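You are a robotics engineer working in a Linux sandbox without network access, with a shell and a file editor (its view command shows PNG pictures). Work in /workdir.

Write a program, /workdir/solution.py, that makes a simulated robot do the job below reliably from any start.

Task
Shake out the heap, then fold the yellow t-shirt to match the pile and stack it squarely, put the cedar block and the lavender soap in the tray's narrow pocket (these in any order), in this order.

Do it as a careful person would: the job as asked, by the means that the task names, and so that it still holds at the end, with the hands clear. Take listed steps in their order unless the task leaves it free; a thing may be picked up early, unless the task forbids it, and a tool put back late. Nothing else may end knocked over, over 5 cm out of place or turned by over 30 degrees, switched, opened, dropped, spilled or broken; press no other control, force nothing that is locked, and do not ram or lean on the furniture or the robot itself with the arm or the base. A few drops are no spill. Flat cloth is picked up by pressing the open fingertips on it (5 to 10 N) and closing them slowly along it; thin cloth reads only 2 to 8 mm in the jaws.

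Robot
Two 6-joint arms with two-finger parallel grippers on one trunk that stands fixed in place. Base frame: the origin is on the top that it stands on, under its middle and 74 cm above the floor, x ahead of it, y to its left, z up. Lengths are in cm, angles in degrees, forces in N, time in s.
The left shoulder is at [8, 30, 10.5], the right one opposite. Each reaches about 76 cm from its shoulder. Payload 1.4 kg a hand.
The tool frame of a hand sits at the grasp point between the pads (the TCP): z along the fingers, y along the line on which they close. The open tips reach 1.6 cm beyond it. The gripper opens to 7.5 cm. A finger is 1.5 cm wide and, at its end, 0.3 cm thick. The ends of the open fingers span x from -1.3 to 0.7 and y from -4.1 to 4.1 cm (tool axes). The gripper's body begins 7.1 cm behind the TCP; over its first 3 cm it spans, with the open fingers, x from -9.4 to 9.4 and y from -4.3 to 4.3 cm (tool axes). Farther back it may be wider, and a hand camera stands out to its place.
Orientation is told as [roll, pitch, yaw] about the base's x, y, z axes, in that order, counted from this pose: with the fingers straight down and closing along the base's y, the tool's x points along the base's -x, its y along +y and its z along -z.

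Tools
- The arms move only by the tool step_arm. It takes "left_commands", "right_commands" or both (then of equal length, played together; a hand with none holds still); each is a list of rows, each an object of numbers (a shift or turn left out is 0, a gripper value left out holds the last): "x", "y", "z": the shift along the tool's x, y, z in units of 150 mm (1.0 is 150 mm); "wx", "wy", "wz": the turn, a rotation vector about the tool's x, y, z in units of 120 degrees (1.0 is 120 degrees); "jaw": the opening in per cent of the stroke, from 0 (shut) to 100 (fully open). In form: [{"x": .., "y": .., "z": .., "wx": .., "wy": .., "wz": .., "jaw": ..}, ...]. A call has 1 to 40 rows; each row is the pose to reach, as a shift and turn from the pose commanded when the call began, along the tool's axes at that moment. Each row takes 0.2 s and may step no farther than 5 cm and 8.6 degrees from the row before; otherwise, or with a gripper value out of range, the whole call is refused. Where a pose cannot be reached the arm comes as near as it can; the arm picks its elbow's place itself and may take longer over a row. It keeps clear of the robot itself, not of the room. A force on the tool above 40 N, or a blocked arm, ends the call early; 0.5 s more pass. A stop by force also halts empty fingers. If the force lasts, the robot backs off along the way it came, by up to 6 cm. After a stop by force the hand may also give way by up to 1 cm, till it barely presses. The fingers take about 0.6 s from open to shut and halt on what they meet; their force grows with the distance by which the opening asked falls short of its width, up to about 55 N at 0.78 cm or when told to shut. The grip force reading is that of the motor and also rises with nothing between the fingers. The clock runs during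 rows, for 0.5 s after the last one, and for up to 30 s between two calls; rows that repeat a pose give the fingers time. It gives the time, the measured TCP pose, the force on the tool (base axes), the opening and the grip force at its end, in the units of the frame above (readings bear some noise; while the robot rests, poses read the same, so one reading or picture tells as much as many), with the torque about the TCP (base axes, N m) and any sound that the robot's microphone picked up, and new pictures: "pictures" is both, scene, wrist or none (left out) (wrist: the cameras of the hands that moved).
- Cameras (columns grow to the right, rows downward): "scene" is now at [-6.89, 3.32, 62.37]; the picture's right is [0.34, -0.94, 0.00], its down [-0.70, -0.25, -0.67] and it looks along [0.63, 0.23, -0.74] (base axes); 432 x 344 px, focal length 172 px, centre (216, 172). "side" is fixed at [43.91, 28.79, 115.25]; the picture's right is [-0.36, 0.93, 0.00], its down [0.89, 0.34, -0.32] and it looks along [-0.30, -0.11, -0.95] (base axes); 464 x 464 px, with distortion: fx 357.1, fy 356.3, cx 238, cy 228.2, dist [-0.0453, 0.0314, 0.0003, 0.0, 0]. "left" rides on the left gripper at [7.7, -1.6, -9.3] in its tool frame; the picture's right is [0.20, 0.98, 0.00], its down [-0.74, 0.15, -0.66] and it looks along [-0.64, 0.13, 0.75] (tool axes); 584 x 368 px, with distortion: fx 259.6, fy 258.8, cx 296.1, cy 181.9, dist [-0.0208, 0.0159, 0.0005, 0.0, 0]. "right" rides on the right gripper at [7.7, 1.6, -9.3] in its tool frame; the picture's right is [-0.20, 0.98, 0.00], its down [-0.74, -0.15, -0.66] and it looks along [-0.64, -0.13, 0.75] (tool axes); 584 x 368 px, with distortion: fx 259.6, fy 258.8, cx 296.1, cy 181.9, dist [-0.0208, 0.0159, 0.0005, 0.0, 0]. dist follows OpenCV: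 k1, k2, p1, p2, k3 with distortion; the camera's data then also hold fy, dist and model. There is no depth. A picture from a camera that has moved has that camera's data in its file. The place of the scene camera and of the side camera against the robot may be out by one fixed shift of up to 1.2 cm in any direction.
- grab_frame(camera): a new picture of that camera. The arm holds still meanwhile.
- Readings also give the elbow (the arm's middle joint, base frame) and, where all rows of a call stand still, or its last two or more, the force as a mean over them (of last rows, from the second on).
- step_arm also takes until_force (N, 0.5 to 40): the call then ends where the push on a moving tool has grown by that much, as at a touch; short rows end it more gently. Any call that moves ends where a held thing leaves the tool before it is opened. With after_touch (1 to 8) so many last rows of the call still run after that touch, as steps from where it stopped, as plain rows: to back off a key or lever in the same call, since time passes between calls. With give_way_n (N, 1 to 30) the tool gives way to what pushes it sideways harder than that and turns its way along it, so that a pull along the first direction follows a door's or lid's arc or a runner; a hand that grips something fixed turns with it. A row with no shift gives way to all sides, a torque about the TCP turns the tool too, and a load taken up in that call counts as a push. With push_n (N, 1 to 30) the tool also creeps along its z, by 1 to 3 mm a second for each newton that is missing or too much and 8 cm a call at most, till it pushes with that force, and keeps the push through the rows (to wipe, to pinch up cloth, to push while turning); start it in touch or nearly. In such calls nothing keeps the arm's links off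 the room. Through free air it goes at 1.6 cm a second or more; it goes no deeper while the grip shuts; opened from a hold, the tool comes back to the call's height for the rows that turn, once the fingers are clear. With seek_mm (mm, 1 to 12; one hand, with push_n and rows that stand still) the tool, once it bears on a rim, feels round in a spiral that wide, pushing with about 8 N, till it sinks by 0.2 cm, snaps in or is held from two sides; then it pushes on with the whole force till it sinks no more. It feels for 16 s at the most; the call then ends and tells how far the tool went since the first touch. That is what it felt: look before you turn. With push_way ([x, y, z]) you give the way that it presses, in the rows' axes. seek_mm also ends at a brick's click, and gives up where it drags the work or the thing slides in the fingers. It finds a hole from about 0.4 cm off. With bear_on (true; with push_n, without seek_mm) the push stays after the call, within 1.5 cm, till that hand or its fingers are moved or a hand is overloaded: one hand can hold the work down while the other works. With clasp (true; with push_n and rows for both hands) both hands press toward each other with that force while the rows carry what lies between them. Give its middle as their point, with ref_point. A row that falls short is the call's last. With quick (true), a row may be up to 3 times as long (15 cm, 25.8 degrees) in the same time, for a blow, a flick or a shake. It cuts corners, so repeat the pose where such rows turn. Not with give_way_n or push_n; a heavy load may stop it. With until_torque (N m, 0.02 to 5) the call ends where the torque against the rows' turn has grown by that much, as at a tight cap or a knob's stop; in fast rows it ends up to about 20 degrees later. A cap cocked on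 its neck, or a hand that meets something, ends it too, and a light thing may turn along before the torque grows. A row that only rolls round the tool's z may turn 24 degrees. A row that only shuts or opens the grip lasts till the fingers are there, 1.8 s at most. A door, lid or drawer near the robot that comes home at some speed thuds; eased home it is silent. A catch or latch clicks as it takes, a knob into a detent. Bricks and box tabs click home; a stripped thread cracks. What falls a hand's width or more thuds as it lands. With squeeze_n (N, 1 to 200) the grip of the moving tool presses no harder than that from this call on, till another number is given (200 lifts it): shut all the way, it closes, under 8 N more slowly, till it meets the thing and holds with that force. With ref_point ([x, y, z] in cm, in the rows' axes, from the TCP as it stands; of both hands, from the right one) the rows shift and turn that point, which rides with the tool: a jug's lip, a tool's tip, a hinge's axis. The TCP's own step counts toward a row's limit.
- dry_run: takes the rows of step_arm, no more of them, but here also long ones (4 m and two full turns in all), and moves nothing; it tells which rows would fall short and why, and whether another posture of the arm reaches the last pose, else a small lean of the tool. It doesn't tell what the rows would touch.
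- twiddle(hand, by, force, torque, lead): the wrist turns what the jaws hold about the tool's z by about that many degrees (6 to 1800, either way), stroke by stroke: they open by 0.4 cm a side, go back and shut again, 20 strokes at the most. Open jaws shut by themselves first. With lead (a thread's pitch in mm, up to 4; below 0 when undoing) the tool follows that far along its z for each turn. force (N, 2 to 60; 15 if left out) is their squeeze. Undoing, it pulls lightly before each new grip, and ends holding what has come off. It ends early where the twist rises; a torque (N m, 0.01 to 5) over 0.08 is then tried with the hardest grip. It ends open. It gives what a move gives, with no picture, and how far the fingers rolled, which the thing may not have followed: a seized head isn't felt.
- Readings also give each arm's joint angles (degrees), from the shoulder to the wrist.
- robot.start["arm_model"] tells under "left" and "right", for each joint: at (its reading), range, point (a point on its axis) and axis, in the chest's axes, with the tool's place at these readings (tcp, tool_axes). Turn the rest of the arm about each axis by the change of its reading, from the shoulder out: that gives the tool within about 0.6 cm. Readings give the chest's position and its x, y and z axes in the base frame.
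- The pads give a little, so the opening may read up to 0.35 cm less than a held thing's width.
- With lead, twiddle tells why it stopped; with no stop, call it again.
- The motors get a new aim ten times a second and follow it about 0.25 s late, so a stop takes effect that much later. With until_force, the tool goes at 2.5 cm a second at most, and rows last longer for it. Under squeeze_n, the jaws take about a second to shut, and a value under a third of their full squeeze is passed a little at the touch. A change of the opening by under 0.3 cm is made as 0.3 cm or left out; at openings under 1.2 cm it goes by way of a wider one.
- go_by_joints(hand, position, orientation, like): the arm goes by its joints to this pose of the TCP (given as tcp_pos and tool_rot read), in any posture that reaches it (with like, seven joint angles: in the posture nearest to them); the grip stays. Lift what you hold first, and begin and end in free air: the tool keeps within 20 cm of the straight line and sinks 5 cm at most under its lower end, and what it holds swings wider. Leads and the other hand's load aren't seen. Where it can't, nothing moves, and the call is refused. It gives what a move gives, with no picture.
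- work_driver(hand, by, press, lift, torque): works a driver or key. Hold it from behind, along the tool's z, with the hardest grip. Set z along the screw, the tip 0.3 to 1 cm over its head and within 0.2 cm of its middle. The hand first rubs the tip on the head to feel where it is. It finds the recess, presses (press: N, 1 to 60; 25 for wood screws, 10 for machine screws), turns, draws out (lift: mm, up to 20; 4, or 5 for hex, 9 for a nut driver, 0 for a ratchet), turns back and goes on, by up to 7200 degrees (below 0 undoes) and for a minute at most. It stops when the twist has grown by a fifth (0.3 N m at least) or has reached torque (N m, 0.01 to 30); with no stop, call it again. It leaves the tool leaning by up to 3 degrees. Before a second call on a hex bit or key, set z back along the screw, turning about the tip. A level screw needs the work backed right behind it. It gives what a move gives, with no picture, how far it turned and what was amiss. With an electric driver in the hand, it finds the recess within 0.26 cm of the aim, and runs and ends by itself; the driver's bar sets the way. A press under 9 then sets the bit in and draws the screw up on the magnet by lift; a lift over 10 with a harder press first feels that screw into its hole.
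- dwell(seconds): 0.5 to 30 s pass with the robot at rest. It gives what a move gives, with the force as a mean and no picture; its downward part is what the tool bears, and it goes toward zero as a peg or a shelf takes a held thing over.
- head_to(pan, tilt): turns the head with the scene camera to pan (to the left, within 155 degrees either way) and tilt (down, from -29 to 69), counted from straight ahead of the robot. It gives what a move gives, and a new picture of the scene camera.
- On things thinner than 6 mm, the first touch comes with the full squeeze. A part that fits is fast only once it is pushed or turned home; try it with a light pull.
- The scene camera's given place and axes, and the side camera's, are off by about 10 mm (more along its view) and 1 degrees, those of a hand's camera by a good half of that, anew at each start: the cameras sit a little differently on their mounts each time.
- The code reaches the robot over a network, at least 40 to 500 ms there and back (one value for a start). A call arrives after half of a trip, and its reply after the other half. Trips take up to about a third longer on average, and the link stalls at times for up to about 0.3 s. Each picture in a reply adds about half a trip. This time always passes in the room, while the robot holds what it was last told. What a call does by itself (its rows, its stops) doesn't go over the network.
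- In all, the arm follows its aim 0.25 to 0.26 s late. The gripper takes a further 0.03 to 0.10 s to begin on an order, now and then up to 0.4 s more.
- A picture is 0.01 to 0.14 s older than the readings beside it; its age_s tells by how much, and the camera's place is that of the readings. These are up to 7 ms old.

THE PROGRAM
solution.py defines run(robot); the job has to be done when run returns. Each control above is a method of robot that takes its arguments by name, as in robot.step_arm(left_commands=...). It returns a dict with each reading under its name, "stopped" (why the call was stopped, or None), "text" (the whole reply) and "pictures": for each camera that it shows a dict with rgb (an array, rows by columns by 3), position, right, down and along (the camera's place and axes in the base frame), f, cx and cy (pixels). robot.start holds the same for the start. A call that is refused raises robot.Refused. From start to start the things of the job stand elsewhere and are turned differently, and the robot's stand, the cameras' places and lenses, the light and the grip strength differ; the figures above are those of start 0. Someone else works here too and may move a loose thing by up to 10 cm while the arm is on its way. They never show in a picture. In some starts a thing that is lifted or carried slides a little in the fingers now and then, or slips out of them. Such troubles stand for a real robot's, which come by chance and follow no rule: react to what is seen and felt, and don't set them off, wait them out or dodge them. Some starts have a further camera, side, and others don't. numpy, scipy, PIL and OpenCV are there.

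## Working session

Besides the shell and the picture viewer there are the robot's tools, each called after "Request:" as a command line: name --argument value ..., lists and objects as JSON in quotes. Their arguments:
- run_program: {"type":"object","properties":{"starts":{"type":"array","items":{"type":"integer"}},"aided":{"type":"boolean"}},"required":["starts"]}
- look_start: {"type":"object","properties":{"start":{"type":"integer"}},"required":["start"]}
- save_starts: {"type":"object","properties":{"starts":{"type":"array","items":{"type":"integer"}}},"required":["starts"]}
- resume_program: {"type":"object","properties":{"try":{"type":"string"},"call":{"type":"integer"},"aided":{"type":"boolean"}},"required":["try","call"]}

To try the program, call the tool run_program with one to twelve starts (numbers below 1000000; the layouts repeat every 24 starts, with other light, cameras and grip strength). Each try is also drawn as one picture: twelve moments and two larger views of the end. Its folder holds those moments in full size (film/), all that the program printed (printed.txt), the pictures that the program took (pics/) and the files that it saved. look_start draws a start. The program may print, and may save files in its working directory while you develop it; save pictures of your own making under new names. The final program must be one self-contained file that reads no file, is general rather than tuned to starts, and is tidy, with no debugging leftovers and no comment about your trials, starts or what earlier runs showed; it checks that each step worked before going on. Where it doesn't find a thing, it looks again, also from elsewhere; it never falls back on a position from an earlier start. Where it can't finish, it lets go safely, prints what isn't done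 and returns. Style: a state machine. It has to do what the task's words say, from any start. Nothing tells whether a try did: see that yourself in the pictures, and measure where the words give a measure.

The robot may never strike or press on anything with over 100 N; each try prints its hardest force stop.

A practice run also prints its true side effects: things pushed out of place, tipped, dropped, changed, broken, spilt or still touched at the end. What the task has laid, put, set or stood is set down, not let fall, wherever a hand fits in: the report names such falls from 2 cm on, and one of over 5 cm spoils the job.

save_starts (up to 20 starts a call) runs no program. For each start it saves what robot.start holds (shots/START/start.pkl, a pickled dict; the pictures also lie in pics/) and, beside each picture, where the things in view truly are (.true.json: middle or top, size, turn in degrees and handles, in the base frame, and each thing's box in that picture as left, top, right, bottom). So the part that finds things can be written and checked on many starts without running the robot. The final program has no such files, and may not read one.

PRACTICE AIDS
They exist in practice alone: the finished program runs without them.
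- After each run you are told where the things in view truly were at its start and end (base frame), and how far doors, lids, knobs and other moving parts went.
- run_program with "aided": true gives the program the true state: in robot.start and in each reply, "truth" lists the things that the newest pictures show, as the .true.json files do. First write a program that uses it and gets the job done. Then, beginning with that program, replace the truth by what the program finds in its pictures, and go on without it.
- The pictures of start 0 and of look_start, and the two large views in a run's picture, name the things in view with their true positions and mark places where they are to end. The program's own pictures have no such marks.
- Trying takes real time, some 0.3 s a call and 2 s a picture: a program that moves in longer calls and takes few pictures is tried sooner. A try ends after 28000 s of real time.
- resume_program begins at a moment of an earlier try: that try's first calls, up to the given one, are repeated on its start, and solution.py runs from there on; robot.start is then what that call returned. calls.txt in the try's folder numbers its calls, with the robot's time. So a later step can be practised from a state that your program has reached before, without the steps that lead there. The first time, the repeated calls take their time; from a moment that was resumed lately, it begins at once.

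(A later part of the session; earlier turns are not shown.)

```bash
cd /workdir; cat src/a_head.py src/b_see.py src/c_shape.py
```

```text
"""Shake out and fold the yellow t-shirt, stack it on the pile, then stow the block and the soap.

Lengths are in cm and angles in degrees, in the robot's base frame.
"""
import re

import cv2
import numpy as np
from scipy import ndimage
from scipy.optimize import least_squares
from scipy.spatial.transform import Rotation, Slerp

HANDS = ("left", "right")
SIDE = {"left": 1, "right": -1}


class Trouble(Exception):
    """A step did not give the result that the next one needs."""


def vec(*values):
    return np.array(values, float)


def unit(v):
    return np.asarray(v, float) / (np.linalg.norm(v) + 1e-9)


def bearing(v):
    return float(np.degrees(np.arctan2(v[1], v[0])))


def heading(angle):
    return vec(np.cos(np.radians(angle)), np.sin(np.radians(angle)))


def left_of(v):
    return vec(-v[1], v[0])


def wrapped(angle, period=360):
    return (angle + period / 2) % period - period / 2


# ---------------------------------------------------------------- pictures

# Colours as (log red/green, log blue/green), counted from the table's own colour.
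TINTS = {"shirt": (0.29, -0.57), "block": (0.58, -0.15), "soap": (0.19, 0.33), "pile": (0.23, 0.38)}
PLATE_X, PLATE_Y, PLATE_Z = (2.6, 9.3), 20.0, 0.2     # inner ends of the arms' mounting plates


class Picture:
    """A camera picture with its pose; `mount` is a correction (shift, turn) in the camera's axes."""

    def __init__(self, data, mount=np.zeros(6)):
        self.data = data
        axes = np.array([data["right"], data["down"], data["along"]], float).T
        self.position = np.array(data["position"], float) + axes @ mount[:3]
        self.axes = axes @ Rotation.from_rotvec(np.radians(mount[3:])).as_matrix()
        self.matrix = np.array([[data["f"], 0, data["cx"]], [0, data.get("fy", data["f"]), data["cy"]], [0, 0, 1]])
        self.distortion = np.array(data.get("dist") or np.zeros(5), float)

    def pixels(self, points):
        x, y, z = np.moveaxis((np.asarray(points, float) - self.position) @ self.axes, -1, 0)
        z = np.maximum(z, 1e-3)
        x, y = np.clip(x / z, -3, 3), np.clip(y / z, -3, 3)
        k1, k2, p1, p2, k3 = self.distortion
        r = x * x + y * y
        gain = 1 + r * (k1 + r * (k2 + r * k3))
        x, y = x * gain + 2 * p1 * x * y + p2 * (r + 2 * x * x), y * gain + p1 * (r + 2 * y * y) + 2 * p2 * x * y
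        return np.stack([x, y], -1) * self.matrix.diagonal()[:2] + self.matrix[:2, 2]

    def rays(self, pixels):
        flat = cv2.undistortPoints(np.array(pixels, float).reshape(-1, 1, 2), self.matrix, self.distortion)[:, 0]
        return np.c_[flat, np.ones(len(flat))] @ self.axes.T

    def places(self, pixels, z):
        rays = self.rays(pixels)
        return self.position[:2] + rays[:, :2] * ((z - self.position[2]) / rays[:, 2])[:, None]


class Plan:
    """A picture redrawn from above on the level z: rows run along x, columns along y."""

    def __init__(self, picture, xs, ys, z, table_tint=(0, 0), cell=0.25):
        self.origin, self.cell = vec(xs[0], ys[0]), cell
        self.x, self.y = np.meshgrid(np.arange(*xs, cell), np.arange(*ys, cell), indexing="ij")
        u, v = np.moveaxis(picture.pixels(np.dstack([self.x, self.y, 0 * self.x + z])).astype(np.float32), -1, 0)
        rgb = np.asarray(picture.data["rgb"], np.float32)
        self.seen = (u > 1) & (v > 1) & (u < rgb.shape[1] - 2) & (v < rgb.shape[0] - 2)
        self.rgb = cv2.remap(cv2.GaussianBlur(rgb, (0, 0), 0.5), u, v, cv2.INTER_LINEAR, None, cv2.BORDER_REPLICATE)
        red, self.light, blue = np.moveaxis(np.log(self.rgb + 6), -1, 0)
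        self.red, self.blue = red - self.light - table_tint[0], blue - self.light - table_tint[1]

    def points(self, mask):
        return np.c_[self.x[mask], self.y[mask]]

    def sample(self, field, points):
        cells = np.moveaxis((np.asarray(points, float) - self.origin) / self.cell, -1, 0)
        return ndimage.map_coordinates(np.asarray(field, np.float32), cells, order=1, mode="nearest")

    def smooth(self, field, cm):
        return cv2.GaussianBlur(np.asarray(field, np.float32), (0, 0), cm / self.cell)

    def disc(self, radius):
        return cv2.getStructuringElement(cv2.MORPH_ELLIPSE, (2 * round(radius / self.cell) + 1,) * 2)

    def opened(self, mask, radius):
        return cv2.morphologyEx(mask.astype(np.uint8), cv2.MORPH_OPEN, self.disc(radius)) > 0

    def closed(self, mask, radius):
        return cv2.morphologyEx(mask.astype(np.uint8), cv2.MORPH_CLOSE, self.disc(radius)) > 0

    def area(self, mask):
        return mask.sum() * self.cell ** 2

    def blobs(self, mask, least):
        """The connected parts of a mask that are at least so large, largest first."""
        count, labels, stats, _ = cv2.connectedComponentsWithStats(mask.astype(np.uint8))
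        order = sorted(range(1, count), key=lambda i: -stats[i, cv2.CC_STAT_AREA])
        return [labels == i for i in order if stats[i, cv2.CC_STAT_AREA] * self.cell ** 2 >= least]

    def outline(self, mask):
        contours, _ = cv2.findContours(mask.astype(np.uint8), cv2.RETR_EXTERNAL, cv2.CHAIN_APPROX_NONE)
        return max(contours, key=len)[:, 0, ::-1] * self.cell + self.origin

    def coloured(self, name, share=0.5, spread=22):
        """Where the colour lies at least that share of the way from the table's towards the named one."""
        tint = vec(*TINTS[name])
        along = (self.red * tint[0] + self.blue * tint[1]) / (tint @ tint)
        off = wrapped(np.degrees(np.arctan2(self.blue, self.red)) - bearing(tint))
        return self.seen & (along > share) & (np.abs(off) < spread)

    def greenest(self):
        """The table's colour, where it fills a good part of the plan."""
        red, blue = self.smooth(self.red, 0.5)[self.seen], self.smooth(self.blue, 0.5)[self.seen]
        bare = red < np.percentile(red, 20) + 0.05
        return vec(np.median(red[bare]), np.median(blue[bare]))


def fit_line(u, v, keep=0.7):
    """v = a + b u through the points that agree best; gives (a, b) and those points."""
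    chosen = np.abs(v - np.median(v)) <= np.quantile(np.abs(v - np.median(v)), keep)
    for _ in range(5):
        b, a = np.polyfit(u[chosen], v[chosen], 1)
        miss = np.abs(v - a - b * u)
        chosen = miss <= max(np.quantile(miss, keep), 0.15)
    return (a, b), chosen


def plate_end(picture, tint, side):
    """The pixel of the middle of a mounting plate's inner end."""
    plan = Plan(picture, (-5, 17), sorted((side * 12, side * 32)), PLATE_Z, tint, cell=0.1)
    bare = plan.light - 1.5 * np.clip(plan.red + plan.blue, -0.1, 0.35)
    middle, half = vec(np.mean(PLATE_X), side * PLATE_Y), np.ptp(PLATE_X) / 2
    shifts = np.stack(np.meshgrid(*[np.arange(-4.5, 4.5, 0.1)] * 2), -1).reshape(-1, 1, 2)
    end = [(x, 0) for x in np.linspace(0.6 - half, half - 0.6, 12)]
    edges = [(end, (0, -side))] + [([(s * half, side * y) for y in np.linspace(0.6, 4, 8)], (s, 0)) for s in (1, -1)]
    score = 0
    for points, normal in edges:
        at, step = middle + shifts + points, 0.25 * vec(*normal)
        score = score + np.sqrt(np.maximum((plan.sample(bare, at + step) - plan.sample(bare, at - step)).mean(1), 0))
    return picture.pixels(np.r_[middle + shifts[score.argmax(), 0], PLATE_Z])


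def table_edge(picture, tint, axis, sign, span):
    """Pixels on a straight edge of the table: the front one (axis 0, sign 1) or the right one (1, -1)."""
    plan = Plan(picture, (-16, 76), (-76, 34), 0, tint)
    table = np.hypot(plan.smooth(plan.red, 0.4), plan.smooth(plan.blue, 0.4)) < 0.13
    normal, along = sign * np.eye(2)[axis], np.arange(*span, 0.5)
    lines = np.stack(np.meshgrid(np.arange(28, 70, 0.25), np.arange(-0.07, 0.071, 0.01)), -1).reshape(-1, 2)
    rims = (lines[:, :1] + lines[:, 1:] * along)[..., None] * normal + along[:, None] * np.eye(2)[1 - axis]
    drops = plan.sample(plan.light, rims - 0.7 * normal) - plan.sample(plan.light, rims + 0.7 * normal)
    drops = np.clip(drops, 0, 0.8) * plan.sample(table & plan.seen, rims - 1.5 * normal)
    best = drops.sum(1).argmax()
    rim, steps = rims[best][drops[best] > 0.5 * drops[best].max()], np.arange(-1.2, 1.21, 0.1)
    falls = np.maximum(-np.diff(plan.sample(np.exp(plan.light), rim[:, None] + steps[:, None] * normal)), 0) ** 2
    rim = rim + (falls @ (steps[1:] - 0.05) / (falls.sum(1) + 1e-6))[:, None] * normal
    rim = rim[fit_line(rim[:, 1 - axis], rim[:, axis])[1]]
    return picture.pixels(np.c_[rim, np.zeros(len(rim))])


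def calibrate(data):
    """From a view of the table: the head camera's mounting error, the table's colour, front x and right y."""
    picture = Picture(data)
    tint = Plan(picture, (-6, 32), (-19, 19), 0).greenest()
    ends = [plate_end(picture, tint, side) for side in (1, -1)]
    front, right = table_edge(picture, tint, 0, 1, (-34, 30)), table_edge(picture, tint, 1, -1, (-12, 48))

    def misses(mount):
        trial = Picture(data, mount)
        plates = trial.places(ends, PLATE_Z) - [(np.mean(PLATE_X), side * PLATE_Y) for side in (1, -1)]
        xs, ys = trial.places(front, 0)[:, 0], trial.places(right, 0)[:, 1]
        return np.r_[plates.ravel() / 0.12, (xs - xs.mean()) / (0.04 * len(xs) ** 0.5),
                     (ys - ys.mean()) / (0.06 * len(ys) ** 0.5), mount / [0.7, 0.7, 1.1, 0.7, 0.7, 0.7]]

    mount = least_squares(misses, np.zeros(6)).x
    picture = Picture(data, mount)
    return mount, tint, picture.places(front, 0)[:, 0].mean(), picture.places(right, 0)[:, 1].mean()


# ---------------------------------------------------------------- outlines

def resampled(outline, step=0.25):
    """A closed outline as evenly spaced, lightly smoothed points that run anticlockwise."""
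    if cv2.contourArea(outline.astype(np.float32), oriented=True) < 0:
        outline = outline[::-1]
    ring = ndimage.gaussian_filter1d(outline, 1.2, axis=0, mode="wrap")
    ring = np.vstack([ring, ring[:1]])
    run = np.r_[0, np.cumsum(np.linalg.norm(np.diff(ring, axis=0), axis=1))]
    return np.stack([np.interp(np.arange(0, run[-1], step), run, ring[:, i]) for i in (0, 1)], -1)


def corners(ring, arm=2.5, least=35):
    """The outward corners of a resampled outline: (point, outward direction, bend)."""
    n = int(arm / 0.25)
    before, after = ring - np.roll(ring, n, 0), np.roll(ring, -n, 0) - ring
    bend = wrapped(np.degrees(np.arctan2(after[:, 1], after[:, 0]) - np.arctan2(before[:, 1], before[:, 0])))
    peaks = np.flatnonzero((bend == ndimage.maximum_filter1d(bend, n, mode="wrap")) & (bend > least))
    return [(ring[i], unit(unit(before[i]) - unit(after[i])), bend[i]) for i in peaks]


def opposite_tips(ring, eye):
    """Two sharp corners far apart, left one first. What lies behind a heap counts less: it may be the heap's top."""
    found, middle = corners(ring), ring.mean(0)
    away = unit(middle - eye[:2])

    def merit(a, b):
        behind = sum(max(0, (p - middle) @ away) for p in (a[0], b[0]))
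        return np.linalg.norm(a[0] - b[0]) + 0.06 * (min(a[2], 90) + min(b[2], 90)) - 0.35 * behind

    pairs = [(a, b) for a in found for b in found if a[0][1] > b[0][1] + 6]
    if not pairs:
        raise Trouble("the shirt shows no corners to take")
    return max(pairs, key=lambda pair: merit(*pair))
```

```bash
cd /workdir; cat src/d_move.py src/e_job.py
```

```text
# ---------------------------------------------------------------- arms
# A pose is (x, y, z, yaw, pitch, roll). With pitch the fingers point ahead along the yaw's heading and
# both tips stay level; with roll they point to the left of it, along the line on which they close.

DOWN = np.diag([-1.0, 1, -1])
SHOULDER = {hand: vec(6, 30 * SIDE[hand], 10.5) for hand in HANDS}
UPPER_ARM, FOREARM, WRIST, HAND, CRANK = 26.4, 25.22, 7.4, 16.63, 4.4
JOINT_RANGE = vec(-148, -88, 10, -74, 2, -118), vec(173, 118, 161, 101.7, 178, 118)
TIPS = 1.6                                              # how far the fingertips reach beyond the TCP


def pose(place, z, yaw=0.0, pitch=0.0, roll=0.0):
    return vec(place[0], place[1], z, yaw, pitch, roll)


def joint_margin(hand, place, axes):
    """By how many degrees the arm's joints stay inside their range; negative where it cannot reach."""
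    x, z = axes[..., 0], axes[..., 2]
    wrist = place - CRANK * x - HAND * z - SHOULDER[hand]
    swing = np.arctan2(wrist[..., 1], wrist[..., 0])
    cos, sin = np.cos(swing), np.sin(swing)
    dip = wrapped(np.arctan2(z[..., 0] * cos + z[..., 1] * sin, z[..., 2]) - np.pi / 2, 2 * np.pi) + np.pi / 2
    out, up = np.hypot(wrist[..., 0], wrist[..., 1]) - 2 - WRIST * np.sin(dip), wrist[..., 2] - WRIST * np.cos(dip)
    elbow = np.arccos(np.clip((out ** 2 + up ** 2 - UPPER_ARM ** 2 - FOREARM ** 2) / (2 * UPPER_ARM * FOREARM), -1, 1))
    lift = np.arctan2(out, up) - np.arctan2(FOREARM * np.sin(elbow), UPPER_ARM + FOREARM * np.cos(elbow))
    aside = np.pi / 2 + np.arcsin(np.clip(z[..., 1] * cos - z[..., 0] * sin, -1, 1))
    unrolled = np.stack([cos * np.cos(dip), sin * np.cos(dip), -np.sin(dip)], -1)
    roll = np.arctan2((x * np.cross(z, unrolled)).sum(-1), (x * unrolled).sum(-1))
    joints = np.degrees(np.stack([-SIDE[hand] * swing, lift, elbow, dip - lift - elbow, aside, roll], -1))
    return np.minimum(joints - JOINT_RANGE[0], JOINT_RANGE[1] - joints).min(-1)


def plain_axes(poses):
    return Rotation.from_euler("ZYX", np.asarray(poses)[..., 3:] * (1, -1, 1), degrees=True).as_matrix() @ DOWN


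def tool_axes(hand, poses):
    """The tool's axes for each pose, leaning away from the shoulder as far as reaching it takes."""
    away = poses[:, :2] - SHOULDER[hand][:2]
    pivot = np.c_[away[:, 1], -away[:, 0], np.zeros(len(poses))] / np.linalg.norm(away, axis=1)[:, None]
    upright, leans = plain_axes(poses), np.radians(np.arange(0, 110, 3.0))
    trials = Rotation.from_rotvec((pivot[:, None] * leans[:, None]).reshape(-1, 3)).as_matrix()
    spare = joint_margin(hand, poses[:, None, :3], trials.reshape(len(poses), -1, 3, 3) @ upright[:, None]) - 3
    first = np.where((spare >= 0).any(1), (spare >= 0).argmax(1), spare.argmax(1))
    rows, before = np.arange(len(poses)), np.maximum(first - 1, 0)
    back = np.clip(spare[rows, first] / (spare[rows, first] - spare[rows, before] + 1e-9), 0, 1)
    lean = leans[first] - back * (leans[first] - leans[before])
    return Rotation.from_rotvec(pivot * lean[:, None]).as_matrix() @ upright


def row_between(start, end):
    shift = start[1].T @ (end[0] - start[0]) / 15
    turn = np.degrees(Rotation.from_matrix(start[1].T @ end[1]).as_rotvec()) / 120
    return dict(zip(("x", "y", "z", "wx", "wy", "wz"), map(float, np.r_[shift, turn])))


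class Arms:
    """Keeps track of what each hand was last told, since all rows count from that."""

    def __init__(self, robot):
        self.robot, self.reading = robot, robot.start
        self.aim = {hand: self.measured(hand) for hand in HANDS}
        self.pose = {hand: np.r_[self.aim[hand][0], self.reading[hand + "_tool_rot"][2], 0, 0] for hand in HANDS}
        self.unsure = set(HANDS)

    def measured(self, hand):
        axes = Rotation.from_euler("xyz", self.reading[hand + "_tool_rot"], degrees=True).as_matrix() @ DOWN
        return np.array(self.reading[hand + "_tcp_pos"], float), axes

    def opening(self, hand):
        return self.reading[hand + "_opening"]

    def call(self, name, **arguments):
        self.reading = getattr(self.robot, name)(**arguments)
        return self.reading

    def step(self, rows, **options):
        """Plays one call of (place, axes, jaw) rows for each hand."""
        commands = {hand + "_commands": [dict(row_between(self.aim[hand], row), **row[2]) for row in rows[hand]]
                    for hand in rows}
        reply = self.call("step_arm", **commands, **options)
        for hand in rows:
            (place, axes), last = self.measured(hand), rows[hand][-1]
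            short = re.search(hand + r" hand out of reach[^:]*: row ([\d, ]+)", reply["text"])
            missed = short and str(len(rows[hand])) in re.findall(r"\d+", short.group(1))
            self.aim[hand] = last[:2]
            if reply["stopped"] or missed or np.linalg.norm(place[:2] - last[0][:2]) > 1.5:
                if not reply["stopped"] and 0 < place[2] - last[0][2] < 2:
                    place[2] = last[0][2]
                self.aim[hand], self.pose[hand] = (place, axes), np.r_[place, self.pose[hand][3:]]
                self.unsure.add(hand)
        return reply

    def settle(self, hand):
        """In free air: sets the hand's aim outright, after a call has left it in doubt."""
        axes = tool_axes(hand, self.pose[hand][None])[0]
        angles = Rotation.from_matrix(axes @ DOWN).as_euler("xyz", degrees=True)
        reply = self.call("go_by_joints", hand=hand, position=self.pose[hand][:3].tolist(), orientation=angles.tolist())
        self.aim[hand] = self.measured(hand) if reply["stopped"] else (self.pose[hand][:3].copy(), axes)
        self.unsure.discard(hand)

    def can_reach(self, ways):
        """Whether the hands can pass through these poses without meeting the robot."""
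        commands = {hand + "_commands": [row_between(self.aim[hand], row) for row in
                                         zip(np.array(way)[:, :3], tool_axes(hand, np.array(way)))]
                    for hand, way in ways.items()}
        return "fall short" not in self.robot.dry_run(**commands)["text"]


class Motion:
    """A way for one or both hands, built leg by leg and then played."""

    def __init__(self, arms, hands):
        self.arms, self.grip, self.quick = arms, {hand: {} for hand in hands}, False
        self.pose = {hand: arms.pose[hand] for hand in hands}
        self.last = {hand: arms.aim[hand] for hand in hands}
        self.rows = {hand: [] for hand in hands}

    def jaw(self, cm, hands=HANDS):
        self.grip.update({hand: {"jaw": float(np.clip(cm / 0.075, 0, 100))} for hand in self.grip if hand in hands})
        return self

    def to(self, poses, speed=24):
        """On to these poses, at so many cm a second at the most."""
        step, turn = speed / 5, np.radians(8.3 if speed < 25 else min(speed / 2.5, 24))
        self.quick |= speed >= 25
        places, turns, effort = {}, {}, 1e-6
        for hand in self.rows:
            way = np.linspace(self.pose[hand], poses.get(hand, self.pose[hand]), 25)
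            places[hand] = np.vstack([self.last[hand][0], way[1:, :3]])
            turns[hand] = Rotation.from_matrix(np.concatenate([[self.last[hand][1]], tool_axes(hand, way[1:])]))
            effort = np.maximum(effort, np.linalg.norm(np.diff(places[hand], axis=0), axis=1) / step)
            effort = np.maximum(effort, (turns[hand][:-1].inv() * turns[hand][1:]).magnitude() / turn)
            self.pose[hand] = way[-1]
        run = np.r_[0, np.cumsum(effort)]
        marks = np.linspace(0, run[-1], int(np.ceil(run[-1])) + 1)[1:]
        for hand in self.rows:
            stops = np.stack([np.interp(marks, run, places[hand][:, i]) for i in range(3)], -1)
            self.rows[hand] += [(*row, self.grip[hand]) for row in zip(stops, Slerp(run, turns[hand])(marks).as_matrix())]
            self.last[hand] = self.rows[hand][-1][:2]
        return self

    def by(self, x=0.0, y=0.0, z=0.0, speed=24):
        return self.to({hand: self.pose[hand] + (x, y, z, 0, 0, 0) for hand in self.rows}, speed)

    def wait(self, rows):
        """Rows that all but stand still, so that each takes its usual time whatever the fingers do."""
        for hand, (place, axes) in self.last.items():
            self.rows[hand] += [(place + (0, 0, 0.06 * (i % 2)), axes, self.grip[hand]) for i in range(rows - 1, -1, -1)]
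        return self

    def play(self, pictures=None, **options):
        count = len(next(iter(self.rows.values())))
        if self.quick:
            options["quick"] = True
        self.arms.pose.update(self.pose)
        for first in range(0, count, 40):
            if pictures and first + 40 >= count:
                options["pictures"] = pictures
            reply = self.arms.step({hand: rows[first:first + 40] for hand, rows in self.rows.items()}, **options)
            if reply["stopped"]:
                break
        return reply


# ---------------------------------------------------------------- the job

WATCH = (0, 56)                                         # head pan and tilt for the work area
ASIDE = {hand: pose((22, 42 * SIDE[hand]), 16) for hand in HANDS}
PRESS = 0.7                                             # a TCP aim this low presses the tips on the table
V = {}


def closing_yaw(direction, near):
    """The yaw closest to `near` at which the fingers close along this direction."""
    return near + wrapped(bearing(direction) + 90 - near, 180)


def side_line(points, normal, span):
    """The straight edge that bounds these points towards `normal`, within a span to the left of it: (normal, offset)."""
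    along, out = points @ left_of(normal), points @ normal
    stations = [s for s in np.arange(*span, 0.5) if (np.abs(along - s) < 0.25).any()]
    if len(stations) < 6:
        raise Trouble("an edge of the shirt is not in view")
    (a, b), _ = fit_line(np.array(stations), np.array([out[np.abs(along - s) < 0.25].max() for s in stations]))
    return unit(normal - b * left_of(normal)), a / np.hypot(1, b)


class Job:
    def __init__(self, robot):
        self.robot, self.arms = robot, Arms(robot)
        self.size = vec(22.9, 18.9)
        self.body = 31.3

    # ---- looking and moving

    def move(self, *hands):
        return Motion(self.arms, hands or HANDS)

    def view(self, z=0.5, reply=None):
        reply = reply or self.arms.reading
        if "scene" not in reply["pictures"]:
            reply = self.arms.call("grab_frame", camera="scene")
        self.picture = Picture(reply["pictures"]["scene"], self.mount)
        return Plan(self.picture, (-4, self.front + 1.5), (self.right, 42), z, self.tint)

    def shirt(self, z=0.5):
        plan = self.view(z)
        parts = plan.blobs(plan.opened(plan.coloured("shirt"), 0.3), 40)
        if not parts:
            raise Trouble("the shirt is not in view")
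        return plan, ndimage.binary_fill_holes(parts[0])

    def aside(self, motion):
        motion.to({hand: ASIDE[hand] for hand in motion.rows}, 50).wait(1).play("scene")
        for hand in self.arms.unsure & set(motion.rows):
            self.arms.pose[hand] = ASIDE[hand]
            self.arms.settle(hand)

    def grip_pose(self, hand, place, direction, near, turns=(0, 20, -20, 40, -40, 60, -60)):
        for turn in turns:
            yaw = closing_yaw(direction, near) + turn
            for pitch in (0, 10, 20, 30, 40) if place[0] > 20 else (0, -15, -30, 10, 20):
                grip = pose(place, PRESS, yaw, pitch)
                low = np.array([grip, grip + (0, 0, 2.5, 0, 0, 0)])
                if joint_margin(hand, low[:, :3], plain_axes(low)).min() > 3 and (
                        place[0] > 24 or self.arms.can_reach({hand: [grip + (6, 0, 8, 0, 0, 0), grip]})):
                    return grip
        raise Trouble("no way to reach a part of the shirt")

    def pinch(self, grips, gap=4.0, height=8.0, first=None):
        up = lambda dz: {hand: grip + (0, 0, dz, 0, 0, 0) for hand, grip in grips.items()}
        motion = self.move(*grips).jaw(gap)
        if first:
            motion.to(first, 50)
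        motion.to(up(height), 50).wait(1).to(up(2.8)).play()
        self.move(*grips).to(up(1.3)).to(grips).wait(2).jaw(0).wait(6).play(V.get("pics"))
        if min(self.arms.opening(hand) for hand in grips) < 0.08:
            raise Trouble("the fingers caught no cloth")

    def let_go(self, *hands, gap=3.0):
        self.aside(self.move(*hands).jaw(gap).wait(4).by(z=3, speed=12).by(z=7))

    def carry(self, motion, pictures=None):
        reply = motion.play(pictures)
        if reply["stopped"] or min(self.arms.opening(hand) for hand in motion.rows) < 0.05:
            raise Trouble("the shirt slipped from the fingers")

    def shake(self, motion):
        for _ in range(2):
            motion.by(z=-11, speed=60).wait(1).by(z=11, speed=60).wait(1)
        return motion

    def turn_over(self, ends, rise=0.8, speed=16, land=2.6):
        """Carries the held points in an arc to these poses."""
        starts = {hand: self.arms.pose[hand] for hand in ends}
        motion = self.move(*ends).jaw(0)
        for angle in np.linspace(0, np.pi, 7)[1:]:
            poses = {}
            for hand, end in ends.items():
                poses[hand] = starts[hand] + (end - starts[hand]) * (1 - np.cos(angle)) / 2
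                radius = np.linalg.norm((end - starts[hand])[:2]) / 2
                poses[hand][2] = 2.2 + (end[2] - 2.2) * angle / np.pi + rise * radius * np.sin(angle)
            motion.to(poses, speed)
        self.carry(motion.wait(1), V.get("fold_pics"))

    # ---- states

    def survey(self):
        self.move().by(z=4).to(ASIDE, 50).play()
        for hand in HANDS:
            self.arms.settle(hand)
        reply = self.arms.call("head_to", pan=WATCH[0], tilt=WATCH[1])
        self.mount, self.tint, self.front, self.right = calibrate(reply["pictures"]["scene"])
        return "clear_area"

    def find(self, name):
        plan = self.view(1.2)
        lit = plan.light > np.median(plan.light) - 0.8
        mask = plan.coloured(name, 0.5, 14) & lit & (plan.x < self.front - 0.5) & (plan.y > self.right + 0.5) & (plan.y < 28)
        for part in plan.blobs(plan.closed(mask, 1.2), 6):
            middle, size, angle = cv2.minAreaRect(plan.points(part).astype(np.float32))
            if 2.3 < min(size) and max(size) < 8:
                return vec(*middle), heading(angle if size[0] > size[1] else angle + 90)
        raise Trouble("the %s is not in view" % name)

    def clear_area(self):
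        for name, x in (("soap", 21), ("block", 31)):
            place, along = self.find(name)
            if place[1] < -29:
                continue
            grip = pose(place, 1.9, closing_yaw(left_of(along), 20))
            spot = pose((x if name == "soap" else min(self.front - 6, 38), max(self.right + 4.5, -34)), 2.0, 0)
            lift = vec(0, 0, 7, 0, 0, 0)
            self.move("right").jaw(7.5).to({"right": grip + lift}, 50).wait(1).to({"right": grip}).wait(1).jaw(0).wait(5).play(squeeze_n=20)
            self.move("right").by(z=6).to({"right": spot + lift}).wait(1).to({"right": spot}, 15).wait(2).play()
            self.let_go("right", gap=6)
        self.move("right").wait(1).play("scene", squeeze_n=200)
        return "shake_out"

    def shake_out(self):
        plan, mask = self.shirt()
        tips = opposite_tips(resampled(plan.outline(mask)), self.picture.position)
        across = unit(tips[0][0] - tips[1][0])
        grips = {}
        for hand, (tip, outward, _) in zip(HANDS, tips):
            outward = unit(outward + SIDE[hand] * across)
            grips[hand] = self.grip_pose(hand, tip - 1.4 * outward, outward, 20 * -SIDE[hand])
        self.pinch(grips, height=11)
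        both = lambda x, z, span: {hand: pose((x, 4 + SIDE[hand] * span / 2), z, -SIDE[hand] * V.get("y1", 30)) for hand in HANDS}
        hem = min(self.front - 5, 39)
        self.carry(self.shake(self.move().jaw(0).by(z=10).to(both(self.front + 2, 36, 43), 35)))
        self.carry(self.move().to(both(self.front, 31, 43)).to(both(max(hem - 17, 20), 20, 41))
                   .to({"left": pose((20, 21), 3.5, -10), "right": pose((max(hem - 25, 13), -13), 3.5, 20)}))
        self.let_go("left", gap=4)
        return "spread"

    def spread(self):
        plan, mask = self.shirt()
        ring = resampled(plan.outline(mask))
        corner, outward, _ = max(corners(ring), key=lambda c: c[0] @ heading(-40))
        if V.get("hem") == "across":
            grip = self.grip_pose("left", corner - 2.0 * outward, left_of(outward), -50)
        elif V.get("hem") == "x":
            grip = self.grip_pose("left", corner - 1.7 * outward, heading(bearing(outward) + 45), -70)
        else:
            grip = self.grip_pose("left", corner - 1.7 * outward, heading(bearing(outward) - 45), -20)
        self.pinch({"left": grip}, first={"left": pose((34, 20), 14, grip[3] / 2)})
        yaw, lead, span = V.get("y2", 80), 6.5, V.get("span", 34.5)
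        both = lambda x, z, ahead, above, yaw: {"left": pose((x, span - 12), z, -yaw), "right": pose((x - ahead, -12), z + above, yaw)}
        out = self.front + 4
        self.carry(self.shake(self.move().jaw(0).by(z=10).to(both(out, 30, 0, lead, yaw), 35)))
        near = 16 if yaw > 45 else 13
        self.carry(self.move().to(both(out, 9, 0, lead, yaw)).to(both(out - 8, 6, lead - 1, 2, yaw))
                   .to(both(near + 5, 4, lead, 0, yaw)).to(both(near, 2.6, lead, 0, yaw)).wait(1), "scene")
        return "fold_near"

    def fold_near(self):
        plan, mask = self.shirt()
        normal, edge = side_line(plan.points(mask), vec(-1, 0), (-15, -1))
        line = edge - (self.body - self.size[1]) / 2
        ends = {}
        for hand in HANDS:
            start = self.arms.pose[hand]
            beyond = start[:2] @ normal - line
            ends[hand] = pose(start[:2] - (2 * beyond - V.get("bend", 0.5)) * normal, 2.7, start[3])
            self.tilted(ends[hand], normal)
        self.turn_over(ends)
        self.let_go()
        return "draw_in"

    def tilted(self, end, back):
        lean = V.get("tilt", 20)
        end[4], end[5] = lean * (heading(end[3]) @ back), lean * (heading(end[3] + 90) @ back)

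    def draw_in(self):
        plan, mask = self.shirt()
        points = plan.points(mask)
        normal, edge = side_line(points, vec(-1, 0), (-18, 12))
        along = -left_of(normal)
        band = points[np.abs(points @ normal - edge + 2) < 0.6] @ along
        goal = float(np.clip(self.front - 36, 11, 16))
        grips, ends = {}, {}
        for hand, end in zip(HANDS, (band.max(), band.min())):
            if V.get("draw") == "side":
                inset, back = 1.2, 5
                place = (edge - inset) * normal + (end - SIDE[hand] * back) * along
                grips[hand] = pose(place, PRESS, closing_yaw(normal, -90 * SIDE[hand]))
            else:
                inset, back = 2.0, 1.3
                place = (edge - inset) * normal + (end - SIDE[hand] * back) * along
                grips[hand] = pose(place, PRESS, closing_yaw(along, 0))
        span = np.linalg.norm((grips["left"] - grips["right"])[:2])
        for hand in HANDS:
            yaw = -90 * SIDE[hand] if V.get("draw") == "side" else 0
            ends[hand] = pose((max(goal + inset, 14.5 if yaw else 0), -1 + SIDE[hand] * span / 2), 2.4, yaw)
        self.pinch(grips)
        self.carry(self.move().jaw(0).by(z=2.2).to(ends, 15).wait(1))
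        self.let_go()
        return "fold_far"

    def fold_far(self):
        plan, mask = self.shirt()
        points, ring = plan.points(mask), resampled(plan.outline(mask))
        normal, edge = side_line(points, vec(-1, 0), (-16, 14))
        out, along = -normal, -left_of(normal)
        line = self.size[1] - edge
        hem = ring[(ring @ (out + along)).argmax()]
        cuff = ring[(ring @ (out - 0.4 * along)).argmax()]
        grips, ends = {}, {}
        for hand, tip in zip(HANDS, (hem, cuff)):
            if V.get("far", "x") == "x":
                place = tip - V.get("deep", 0.7) * out - SIDE[hand] * 1.3 * along
                yaw = closing_yaw(out, -90 * SIDE[hand])
            else:
                place = tip - 1.2 * out - SIDE[hand] * 1.0 * along
                yaw = closing_yaw(along, 0)
            place = place - max(0, place[0] - self.front + 2.2) * out
            grips[hand] = pose(place, PRESS, yaw)
            ends[hand] = pose(place - (2 * (place @ out - line) - V.get("bend", 0.5)) * out, 3.0, yaw)
            self.tilted(ends[hand], out)
        self.pinch(grips)
        self.turn_over(ends)
        self.let_go()
        return "fold_half"

    def fold_half(self):
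        plan, mask = self.shirt(1.0)
        points = plan.points(mask)
        near, near_edge = side_line(points, vec(-1, 0), (-16, 14))
        far, far_edge = side_line(points, vec(1, 0), (-14, 16))
        out = unit(far - near)
        along = left_of(out)
        collar, hem = np.quantile(points @ along, (0.002, 0.998))
        sign = 1 if V.get("half", "hem") == "hem" else -1
        end = hem if sign > 0 else collar
        tip = points[np.abs(points @ along - end) < 5] @ out
        sides = np.quantile(tip, (0.005, 0.995))
        line = collar + self.size[0] - 0.7
        grips, ends = {}, {}
        order = ("right", "left") if sign > 0 else ("left", "right")
        for hand, across, yaw in zip(order, (sides[0] + 2, sides[1] - 2), (0, -40 * sign)):
            reach = sign * (sign * points[np.abs(points @ out - across) < 0.6] @ along).max()
            place = across * out + (reach - sign * 1.4) * along
            grips[hand] = pose(place, PRESS, bearing(out) + yaw)
            shift = 2 * (place @ along - line) - sign * 1.5
            ends[hand] = pose(place - shift * along, 3.8, bearing(out) + yaw)
        self.pinch(grips, gap=4.5, first={order[0]: pose((20, -sign * 12), 13), order[1]: pose((36, sign * 26), 13, -30 * sign)})
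        self.turn_over(ends, rise=V.get("rise", 0.7), speed=22)
        self.aside(self.move().jaw(3).wait(4).by(z=3, speed=12).by(z=6).to(
            {order[0]: pose((18, -sign * 20), 13), order[1]: pose((36, sign * 5), 14, -30 * sign)}, 40))
        return "stack"

    def stack(self):
        plan, mask = self.shirt(1.5)
        points = plan.points(mask)
        sign = 1 if V.get("half", "hem") == "hem" else -1
        middle = points.mean(0)
        span = middle @ left_of(vec(0, sign))
        normal, edge = side_line(points, vec(0, sign), (span - 7, span + 7))
        length = edge - np.quantile(points @ normal, 0.002)
        across = np.quantile(points @ left_of(normal), (0.02, 0.98)).mean()
        gap, pitch = V.get("gap", 5.5), V.get("pitch", 35)
        inset = gap / 2 - 0.9
        grip = pose((edge - inset) * normal + across * left_of(normal), PRESS, closing_yaw(normal, 0), pitch)
        grip[:2] -= TIPS * np.sin(np.radians(pitch)) * heading(grip[3])
        self.pinch({"left": grip}, gap=gap)
        pile, onward, top = V["pile"]
        yaw = bearing(onward) + 90
        at = lambda s, z: {"left": pose(pile + s * onward - TIPS * np.sin(np.radians(pitch)) * heading(yaw), top + z, yaw, pitch)}
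        hang = length - inset
        last = length / 2 - inset
        motion = self.move("left").jaw(0).to({"left": grip + (0, -sign * 3, 9, 0, 0, 0)}, 15).to({"left": pose((30, 8), 23, -10, pitch)})
        motion.to({"left": pose((34, 26), 30, 10, pitch)}).to({"left": pose((29, 45), 31, 50, pitch)})
        self.carry(motion.to(at(last - hang - 1, hang + 4)).wait(2), "both")
        motion = self.move("left")
        for s, z in ((-hang + 1, hang), (-0.62 * hang, 0.72 * hang), (-0.3 * hang, 0.42 * hang), (-2, 4.2), (0, 2.4)):
            motion.to(at(last + s, z), 12)
        self.carry(motion.wait(1), "both")
        self.move("left").jaw(gap).wait(4).by(z=3, speed=12).by(z=7).play("both")
        self.move("left").to({"left": pose((32, 15), 16, -20)}, 50).play("both")
        self.arms.call("head_to", pan=55, tilt=48)
        return None


def run(robot):
    job, state = Job(robot), "survey"
    while state:
        state = getattr(job, state)()
```

```bash
cd /workdir; cat dev/wrap.py dev/mock.py dev/orth.py dev/pics.py dev/cam.py dev/kin.py
```

```text
"""Development harness: logs calls and truth, takes side pictures."""
import glob,os,time,traceback,builtins,numpy as np
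def log(*a):
    with open('log.txt','a') as f: builtins.print(*a,file=f)
def number(): return int(os.getcwd().split('start')[-1].split('_')[0])
class Logged:
    def __init__(s,r,side=True): s.r=r;s.start=r.start;s.Refused=r.Refused;s.n=0;s.t0=time.time();s.side=side;s.truth={};s.take(r.start);s.job=None
    def take(s,r):
        for t in r.get('truth') or []:
            if t['name']!='folded t-shirt' or t['centre'][2]>2.5: s.truth[t['name']]=t
    def __getattr__(s,name):
        def f(**k):
            r=getattr(s.r,name)(**k); s.n+=1; s.take(r)
            import sys; fr=sys._getframe(1); names=[]
            while fr:
                if isinstance(fr.f_locals.get('self'),s.Job) and not fr.f_code.co_name.startswith('<'): names.append(fr.f_code.co_name)
                fr=fr.f_back
            if name=='dry_run':
                log(f'[{s.n}] dry', 'short' if 'fall short' in r['text'] else 'ok'); return r
            line=f"[{s.n}] {name[:4]} {'/'.join(names[::-1])} t={r['time_s']} real={time.time()-s.t0:.0f}"+(' STOP:'+str(r['stopped']) if r.get('stopped') else '')
            for h in('left','right'):
                if k.get(h+'_commands') or k.get('hand')==h:
                    line+=f" | {h[0]} {np.round(r[h+'_tcp_pos'],1).tolist()} {np.round(r[h+'_tool_rot']).astype(int).tolist()} F{np.round(r[h+'_contact_force']).astype(int).tolist()} o{r[h+'_opening']} g{r[h+'_finger_force']:.0f}"
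            log(line.replace(', ',','))
            for l in r['text'].split('\n'):
                if l and (not l.startswith(('time_s','left','right','chest','head')) or ' hand ' in l): log('   >',l[:260])
            if s.side and 'scene' in r['pictures'] and 'side' in s.start['pictures'] and s.n>4:
                r2=s.r.grab_frame(camera='side'); s.n+=1; s.take(r2)
                t=s.truth.get('yellow t-shirt')
                if t: log('   shirt',str([t.get('own_corners'),'neck',t.get('neck'),'open',t.get('lies_open'),'top',t.get('top_z')]).replace(' ',''))
            return r
        return f
def load(robot,**k):
    G={}
    for f in sorted(glob.glob('/workdir/src/[a-z]_*.py')): exec(compile(open(f).read(),f,'exec'),G)
    G['print']=log
    R=Logged(robot,**k); R.Job=G['Job']; return G,R
def safe(f):
    def g(robot):
        try: f(robot)
        except Exception as e: log(traceback.format_exc()); builtins.print('EXC',repr(e)[:200])
    return g
"""Kinematics-only stand-in for the robot: python3 mock.py START [program]"""
import sys,pickle,json,glob,runpy,os,copy,numpy as np
sys.path.insert(0,'/workdir/dev')
from kin import *
class Refused(Exception): pass
class Mock:
    Refused=Refused
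    def __init__(s,i):
        s.start=pickle.load(open(f'/workdir/shots/{i%24}/start.pkl','rb'))
        s.start['truth']=json.load(open(f'/workdir/shots/{i%24}/pics/000_side.true.json'))['things']
        s.st={k:v for k,v in s.start.items() if k not in('pictures','arm_model')};s.st['text']=''
        s.cmd={h:(np.array(s.st[h+'_tcp_pos']),rpy(*s.st[h+'_tool_rot'])) for h in ARM}
        s.q={h:ARM[h].q0.copy() for h in ARM}
    def reply(s,pics=()):
        for h in ARM:
            p,R,_,_=ARM[h].fk(s.q[h]);s.st[h+'_tcp_pos']=[round(float(x),2) for x in p];s.st[h+'_tool_rot']=[round(float(x),1) for x in torpy(R)]
            q=list(s.q[h]);s.st[h+'_joint angles']=q[:2]+[0]+q[2:]
        s.st['time_s']=round(s.st['time_s'],1)
        return dict(s.st,pictures={c:s.start['pictures'][c] for c in pics})
    def step_arm(s,left_commands=None,right_commands=None,pictures=None,quick=False,**k):
        m=3 if quick else 1;moved=[]
        for h,rows in(('left',left_commands),('right',right_commands)):
            if not rows: continue
            moved.append(h);assert len(rows)<=40
            p0,R0=s.cmd[h];pp,Rp=p0,R0;worst=0
            for r in rows:
                p=p0+R0@np.array([r.get(a,0) for a in'xyz'])*15;R=R0@Rot.from_rotvec(np.radians([120*r.get(a,0) for a in('wx','wy','wz')])).as_matrix()
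                if np.linalg.norm(p-pp)>5*m or np.degrees(Rot.from_matrix(Rp.T@R).magnitude())>8.6*m: raise Refused('row too long')
                s.q[h],e=ARM[h].ik(p,R,s.q[h]);pp,Rp=p,R
                if e>max(.3,worst): worst=e;w=(p,torpy(R),s.q[h])
                if 'jaw' in r: s.st[h+'_opening']=max(.5,r['jaw']*.075)
            if worst: print('MOCK: falls short',h,round(worst,1),*w,file=sys.stderr)
            s.cmd[h]=(pp,Rp);n=len(rows)
        s.st['time_s']+=n*.2+.7
        return s.reply({None:[],'none':[],'scene':['scene'],'wrist':moved,'both':['scene']+moved}[pictures])
    def go_by_joints(s,hand,position,orientation,like=None):
        q,e=ARM[hand].ik(np.array(position),rpy(*orientation),s.q[hand],200)
        if e>.1: raise Refused(f'no way {q} {e}')
        s.q[hand]=q;s.cmd[hand]=(np.array(position),rpy(*orientation));s.st['time_s']+=1.5;return s.reply()
    def head_to(s,pan,tilt): s.st['time_s']+=1.2;return s.reply(['scene'])
    def grab_frame(s,camera): return s.reply([camera])
    def dwell(s,seconds): s.st['time_s']+=seconds;return s.reply()
if __name__=='__main__':
    i=int(sys.argv[1]);d=f'/tmp/mock_start{i}';os.makedirs(d,exist_ok=True);os.chdir(d)
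    m=Mock(i);runpy.run_path(sys.argv[2] if len(sys.argv)>2 else '/workdir/solution.py')['run'](m);print('mock time',m.st['time_s'])
import sys,glob
from cam import *
# orth.py RUN cam lastN starts...
run,c,n=sys.argv[1],sys.argv[2],int(sys.argv[3]);L=[]
for s in sys.argv[4:]:
    F=sorted(glob.glob(f'/workdir/runs/{run}_start{s}/pics/*_{c}.png'))[1:][-n:]
    row=[]
    for f in F:
        a=ortho(load(f),xr=(2,58),yr=(-30,36),s=5,gridl=False);cv2.putText(a,f'{s} {f.split("/")[-1][:3]}',(3,14),0,.5,(0,255,255),1);row.append(a)
    L+=[np.zeros((280,330,3),np.uint8)]*(n-len(row))+row
cv2.imwrite('/workdir/out/a.png',grid(L,n))
import sys,glob
from cam import *
# pics.py ncols scale files...
n=int(sys.argv[1]);sc=float(sys.argv[2]);L=[]
for f in sys.argv[3:]:
    a=cv2.imread(f);a=cv2.resize(a,None,fx=sc,fy=sc,interpolation=cv2.INTER_AREA if sc<1 else cv2.INTER_CUBIC)
    p=f.split('/');cv2.putText(a,p[-3].replace('_start','/') +' '+p[-1][:-4] if len(p)>2 else f,(3,14),0,.45,(0,255,255),1);L.append(a)
cv2.imwrite('/workdir/out/a.png',grid(L,n))
import numpy as np, cv2, json, pickle
def project(c,P):
    P=np.asarray(P,float)-np.asarray(c['position'])
    x=P@np.asarray(c['right']);y=P@np.asarray(c['down']);z=P@np.asarray(c['along'])
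    z=np.where(z<1e-3,np.nan,z)
    x=x/z;y=y/z
    if 'dist' in c:
        k1,k2,p1,p2,k3=c['dist'];r2=x*x+y*y;g=1+k1*r2+k2*r2*r2+k3*r2**3
        x,y=x*g+2*p1*x*y+p2*(r2+2*x*x),y*g+p1*(r2+2*y*y)+2*p2*x*y
    return np.stack([c['f']*x+c['cx'],c.get('fy',c['f'])*y+c['cy']],-1)
def ortho(c,xr=(-45,60),yr=(-50,95),s=6,z=0,gridl=True):
    xs=np.arange(xr[1],xr[0],-1/s);ys=np.arange(yr[1],yr[0],-1/s)
    X,Y=np.meshgrid(xs,ys,indexing='ij')
    uv=np.nan_to_num(project(c,np.stack([X,Y,X*0+z],-1)),nan=-10).astype(np.float32)
    im=cv2.remap(np.ascontiguousarray(c['rgb'][:,:,::-1]),uv[...,0],uv[...,1],cv2.INTER_CUBIC)
    if gridl:
        for x in range(-100,100,10):
            for y in range(-100,100,10):
                p=(int((yr[1]-y)*s),int((xr[1]-x)*s)); cv2.drawMarker(im,p,(255,255,0),0,5)
        for x in range(-100,100,10): cv2.putText(im,str(x),(0,int((xr[1]-x)*s)),0,.4,(255,255,0))
        for y in range(-100,100,10): cv2.putText(im,str(y),(int((yr[1]-y)*s),10),0,.4,(255,255,0))
    return im
def load(p):
    p=p.rsplit('.',1)[0] if p.endswith(('.png','.json')) else p
    c=json.load(open(p+'.json'));c['rgb']=cv2.imread(p+'.png')[:,:,::-1].copy();return c
def grid(L,n):
    L=list(L)
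    h=max(a.shape[0] for a in L);w=max(a.shape[1] for a in L)
    L=[cv2.copyMakeBorder(a,0,h-a.shape[0],0,w-a.shape[1],0) for a in L]
    while len(L)%n: L.append(L[0]*0)
    return np.vstack([np.hstack(L[i:i+n]) for i in range(0,len(L),n)])
import numpy as np, pickle
from scipy.spatial.transform import Rotation as Rot
R0=np.diag([-1.,1,-1])
def rpy(r,p,y): return Rot.from_euler('xyz',[r,p,y],degrees=True).as_matrix()@R0
def torpy(R): return Rot.from_matrix(R@R0).as_euler('xyz',degrees=True)
IDX=[0,1,3,4,5,6]
class Arm:
    def __init__(s,m,chest=(0,0,10.5)):
        s.q0=np.array(m['at'])[IDX];s.rng=np.array(m['range'])[IDX]
        s.pt=np.array(m['point'])[IDX]+chest;a=np.array(m['axis'])[IDX];s.ax=a/np.linalg.norm(a,axis=1)[:,None]
        s.tcp=np.array(m['tcp'])+chest;u,_,v=np.linalg.svd(np.array(m['tool_axes']).T);s.R=u@v
    def fk(s,q):
        R=np.eye(3);t=np.zeros(3);P=[];A=[]
        for i in range(6):
            P.append(R@s.pt[i]+t);A.append(R@s.ax[i])
            Ri=Rot.from_rotvec(s.ax[i]*np.radians(q[i]-s.q0[i])).as_matrix()
            t=t+R@(s.pt[i]-Ri@s.pt[i]);R=R@Ri
        return R@s.tcp+t,R@s.R,np.array(P),np.array(A)
    def ik(s,p,R,q=None,n=60,m=1.0):
        q=s.q0.copy() if q is None else np.array(q,float)
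        for _ in range(n):
            t,Rc,P,A=s.fk(q)
            e=np.r_[p-t,20*Rot.from_matrix(R@Rc.T).as_rotvec()]
            if np.linalg.norm(e)<.02: break
            J=np.vstack([np.cross(A,t-P).T,20*A.T])
            d=J.T@np.linalg.solve(J@J.T+2*np.eye(6),e)
            d*=min(1,.4/np.abs(d).max())
            q=np.clip(q+np.degrees(d),s.rng[:,0]+m,s.rng[:,1]-m)
        return q,np.linalg.norm(e)
s0=pickle.load(open('/workdir/shots/0/start.pkl','rb'))
ARM={h:Arm(s0['arm_model'][h]) for h in('left','right')}
LO=np.array([-148,-88,2,-88,2,-118.]);HI=np.array([173,118,175,88,178,118.])
def cik(h,p,R):
    '''closed form; joint angles as read, or None'''
    sg=1 if h=='left' else -1
    W=np.asarray(p,float)-4.4*R[:,0]-16.63*R[:,2]-[6,30*sg,10.5]
    a=np.arctan2(W[1],W[0]);e=np.array([np.cos(a),np.sin(a),0]);n=np.array([-e[1],e[0],0])
    z=R[:,2];s=np.arctan2(z@e,z[2]);s=s+2*np.pi if s<-np.pi/2 else s
    d=np.array([np.sin(s),np.cos(s)]);w=np.array([W@e-2,W[2]])-7.4*d
    c=(w@w-26.4**2-25.22**2)/(2*26.4*25.22)
    if abs(c)>1: return None
    b=np.arccos(c);q2=np.arctan2(w[0],w[1])-np.arctan2(25.22*np.sin(b),26.4+25.22*c)
    x0=e*np.cos(s)-np.array([0,0,np.sin(s)])
    roll=np.arctan2(R[:,0]@np.cross(z,x0),R[:,0]@x0)
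    q=np.degrees([-sg*a,q2,b,s-q2-b,np.pi/2+sg*np.arcsin(z@n),-sg*roll])
    return q+[0,0,13.77,-13.77,0,0]
def margin(h,p,R):
    q=cik(h,p,R)
    return -99 if q is None else min((q-LO).min(),(HI-q).min(),q[2]-24)
def lean(h,p,R,t):
    d=np.asarray(p,float)[:2]-[6,30 if h=='left' else -30];d/=np.linalg.norm(d)
    return Rot.from_rotvec(np.radians(t)*np.array([d[1],-d[0],0])).as_matrix()@R
def easy(h,p,R,m=4):
    for t in range(0,130,2):
        if margin(h,p,lean(h,p,R,t))>=m: return lean(h,p,R,t)
    return R
if __name__=='__main__':
    a=ARM['left']
    print(a.fk([29.5,7.5,87.0,85.6,89.7,29.3])[0])
    # reach map in the arm's plane: radial distance r from (6,30), z, pitch
    for pitch in (0,-20,-45,-70,-90,-110):
        print('pitch',pitch)
        for z in (0,10,20,30,40,50,60,70):
            print('%3d'%z,''.join('#' if a.ik(np.array([6+r,30,z]),rpy(0,pitch,0))[1]<.1 else '.' for r in range(0,80,4)))
```

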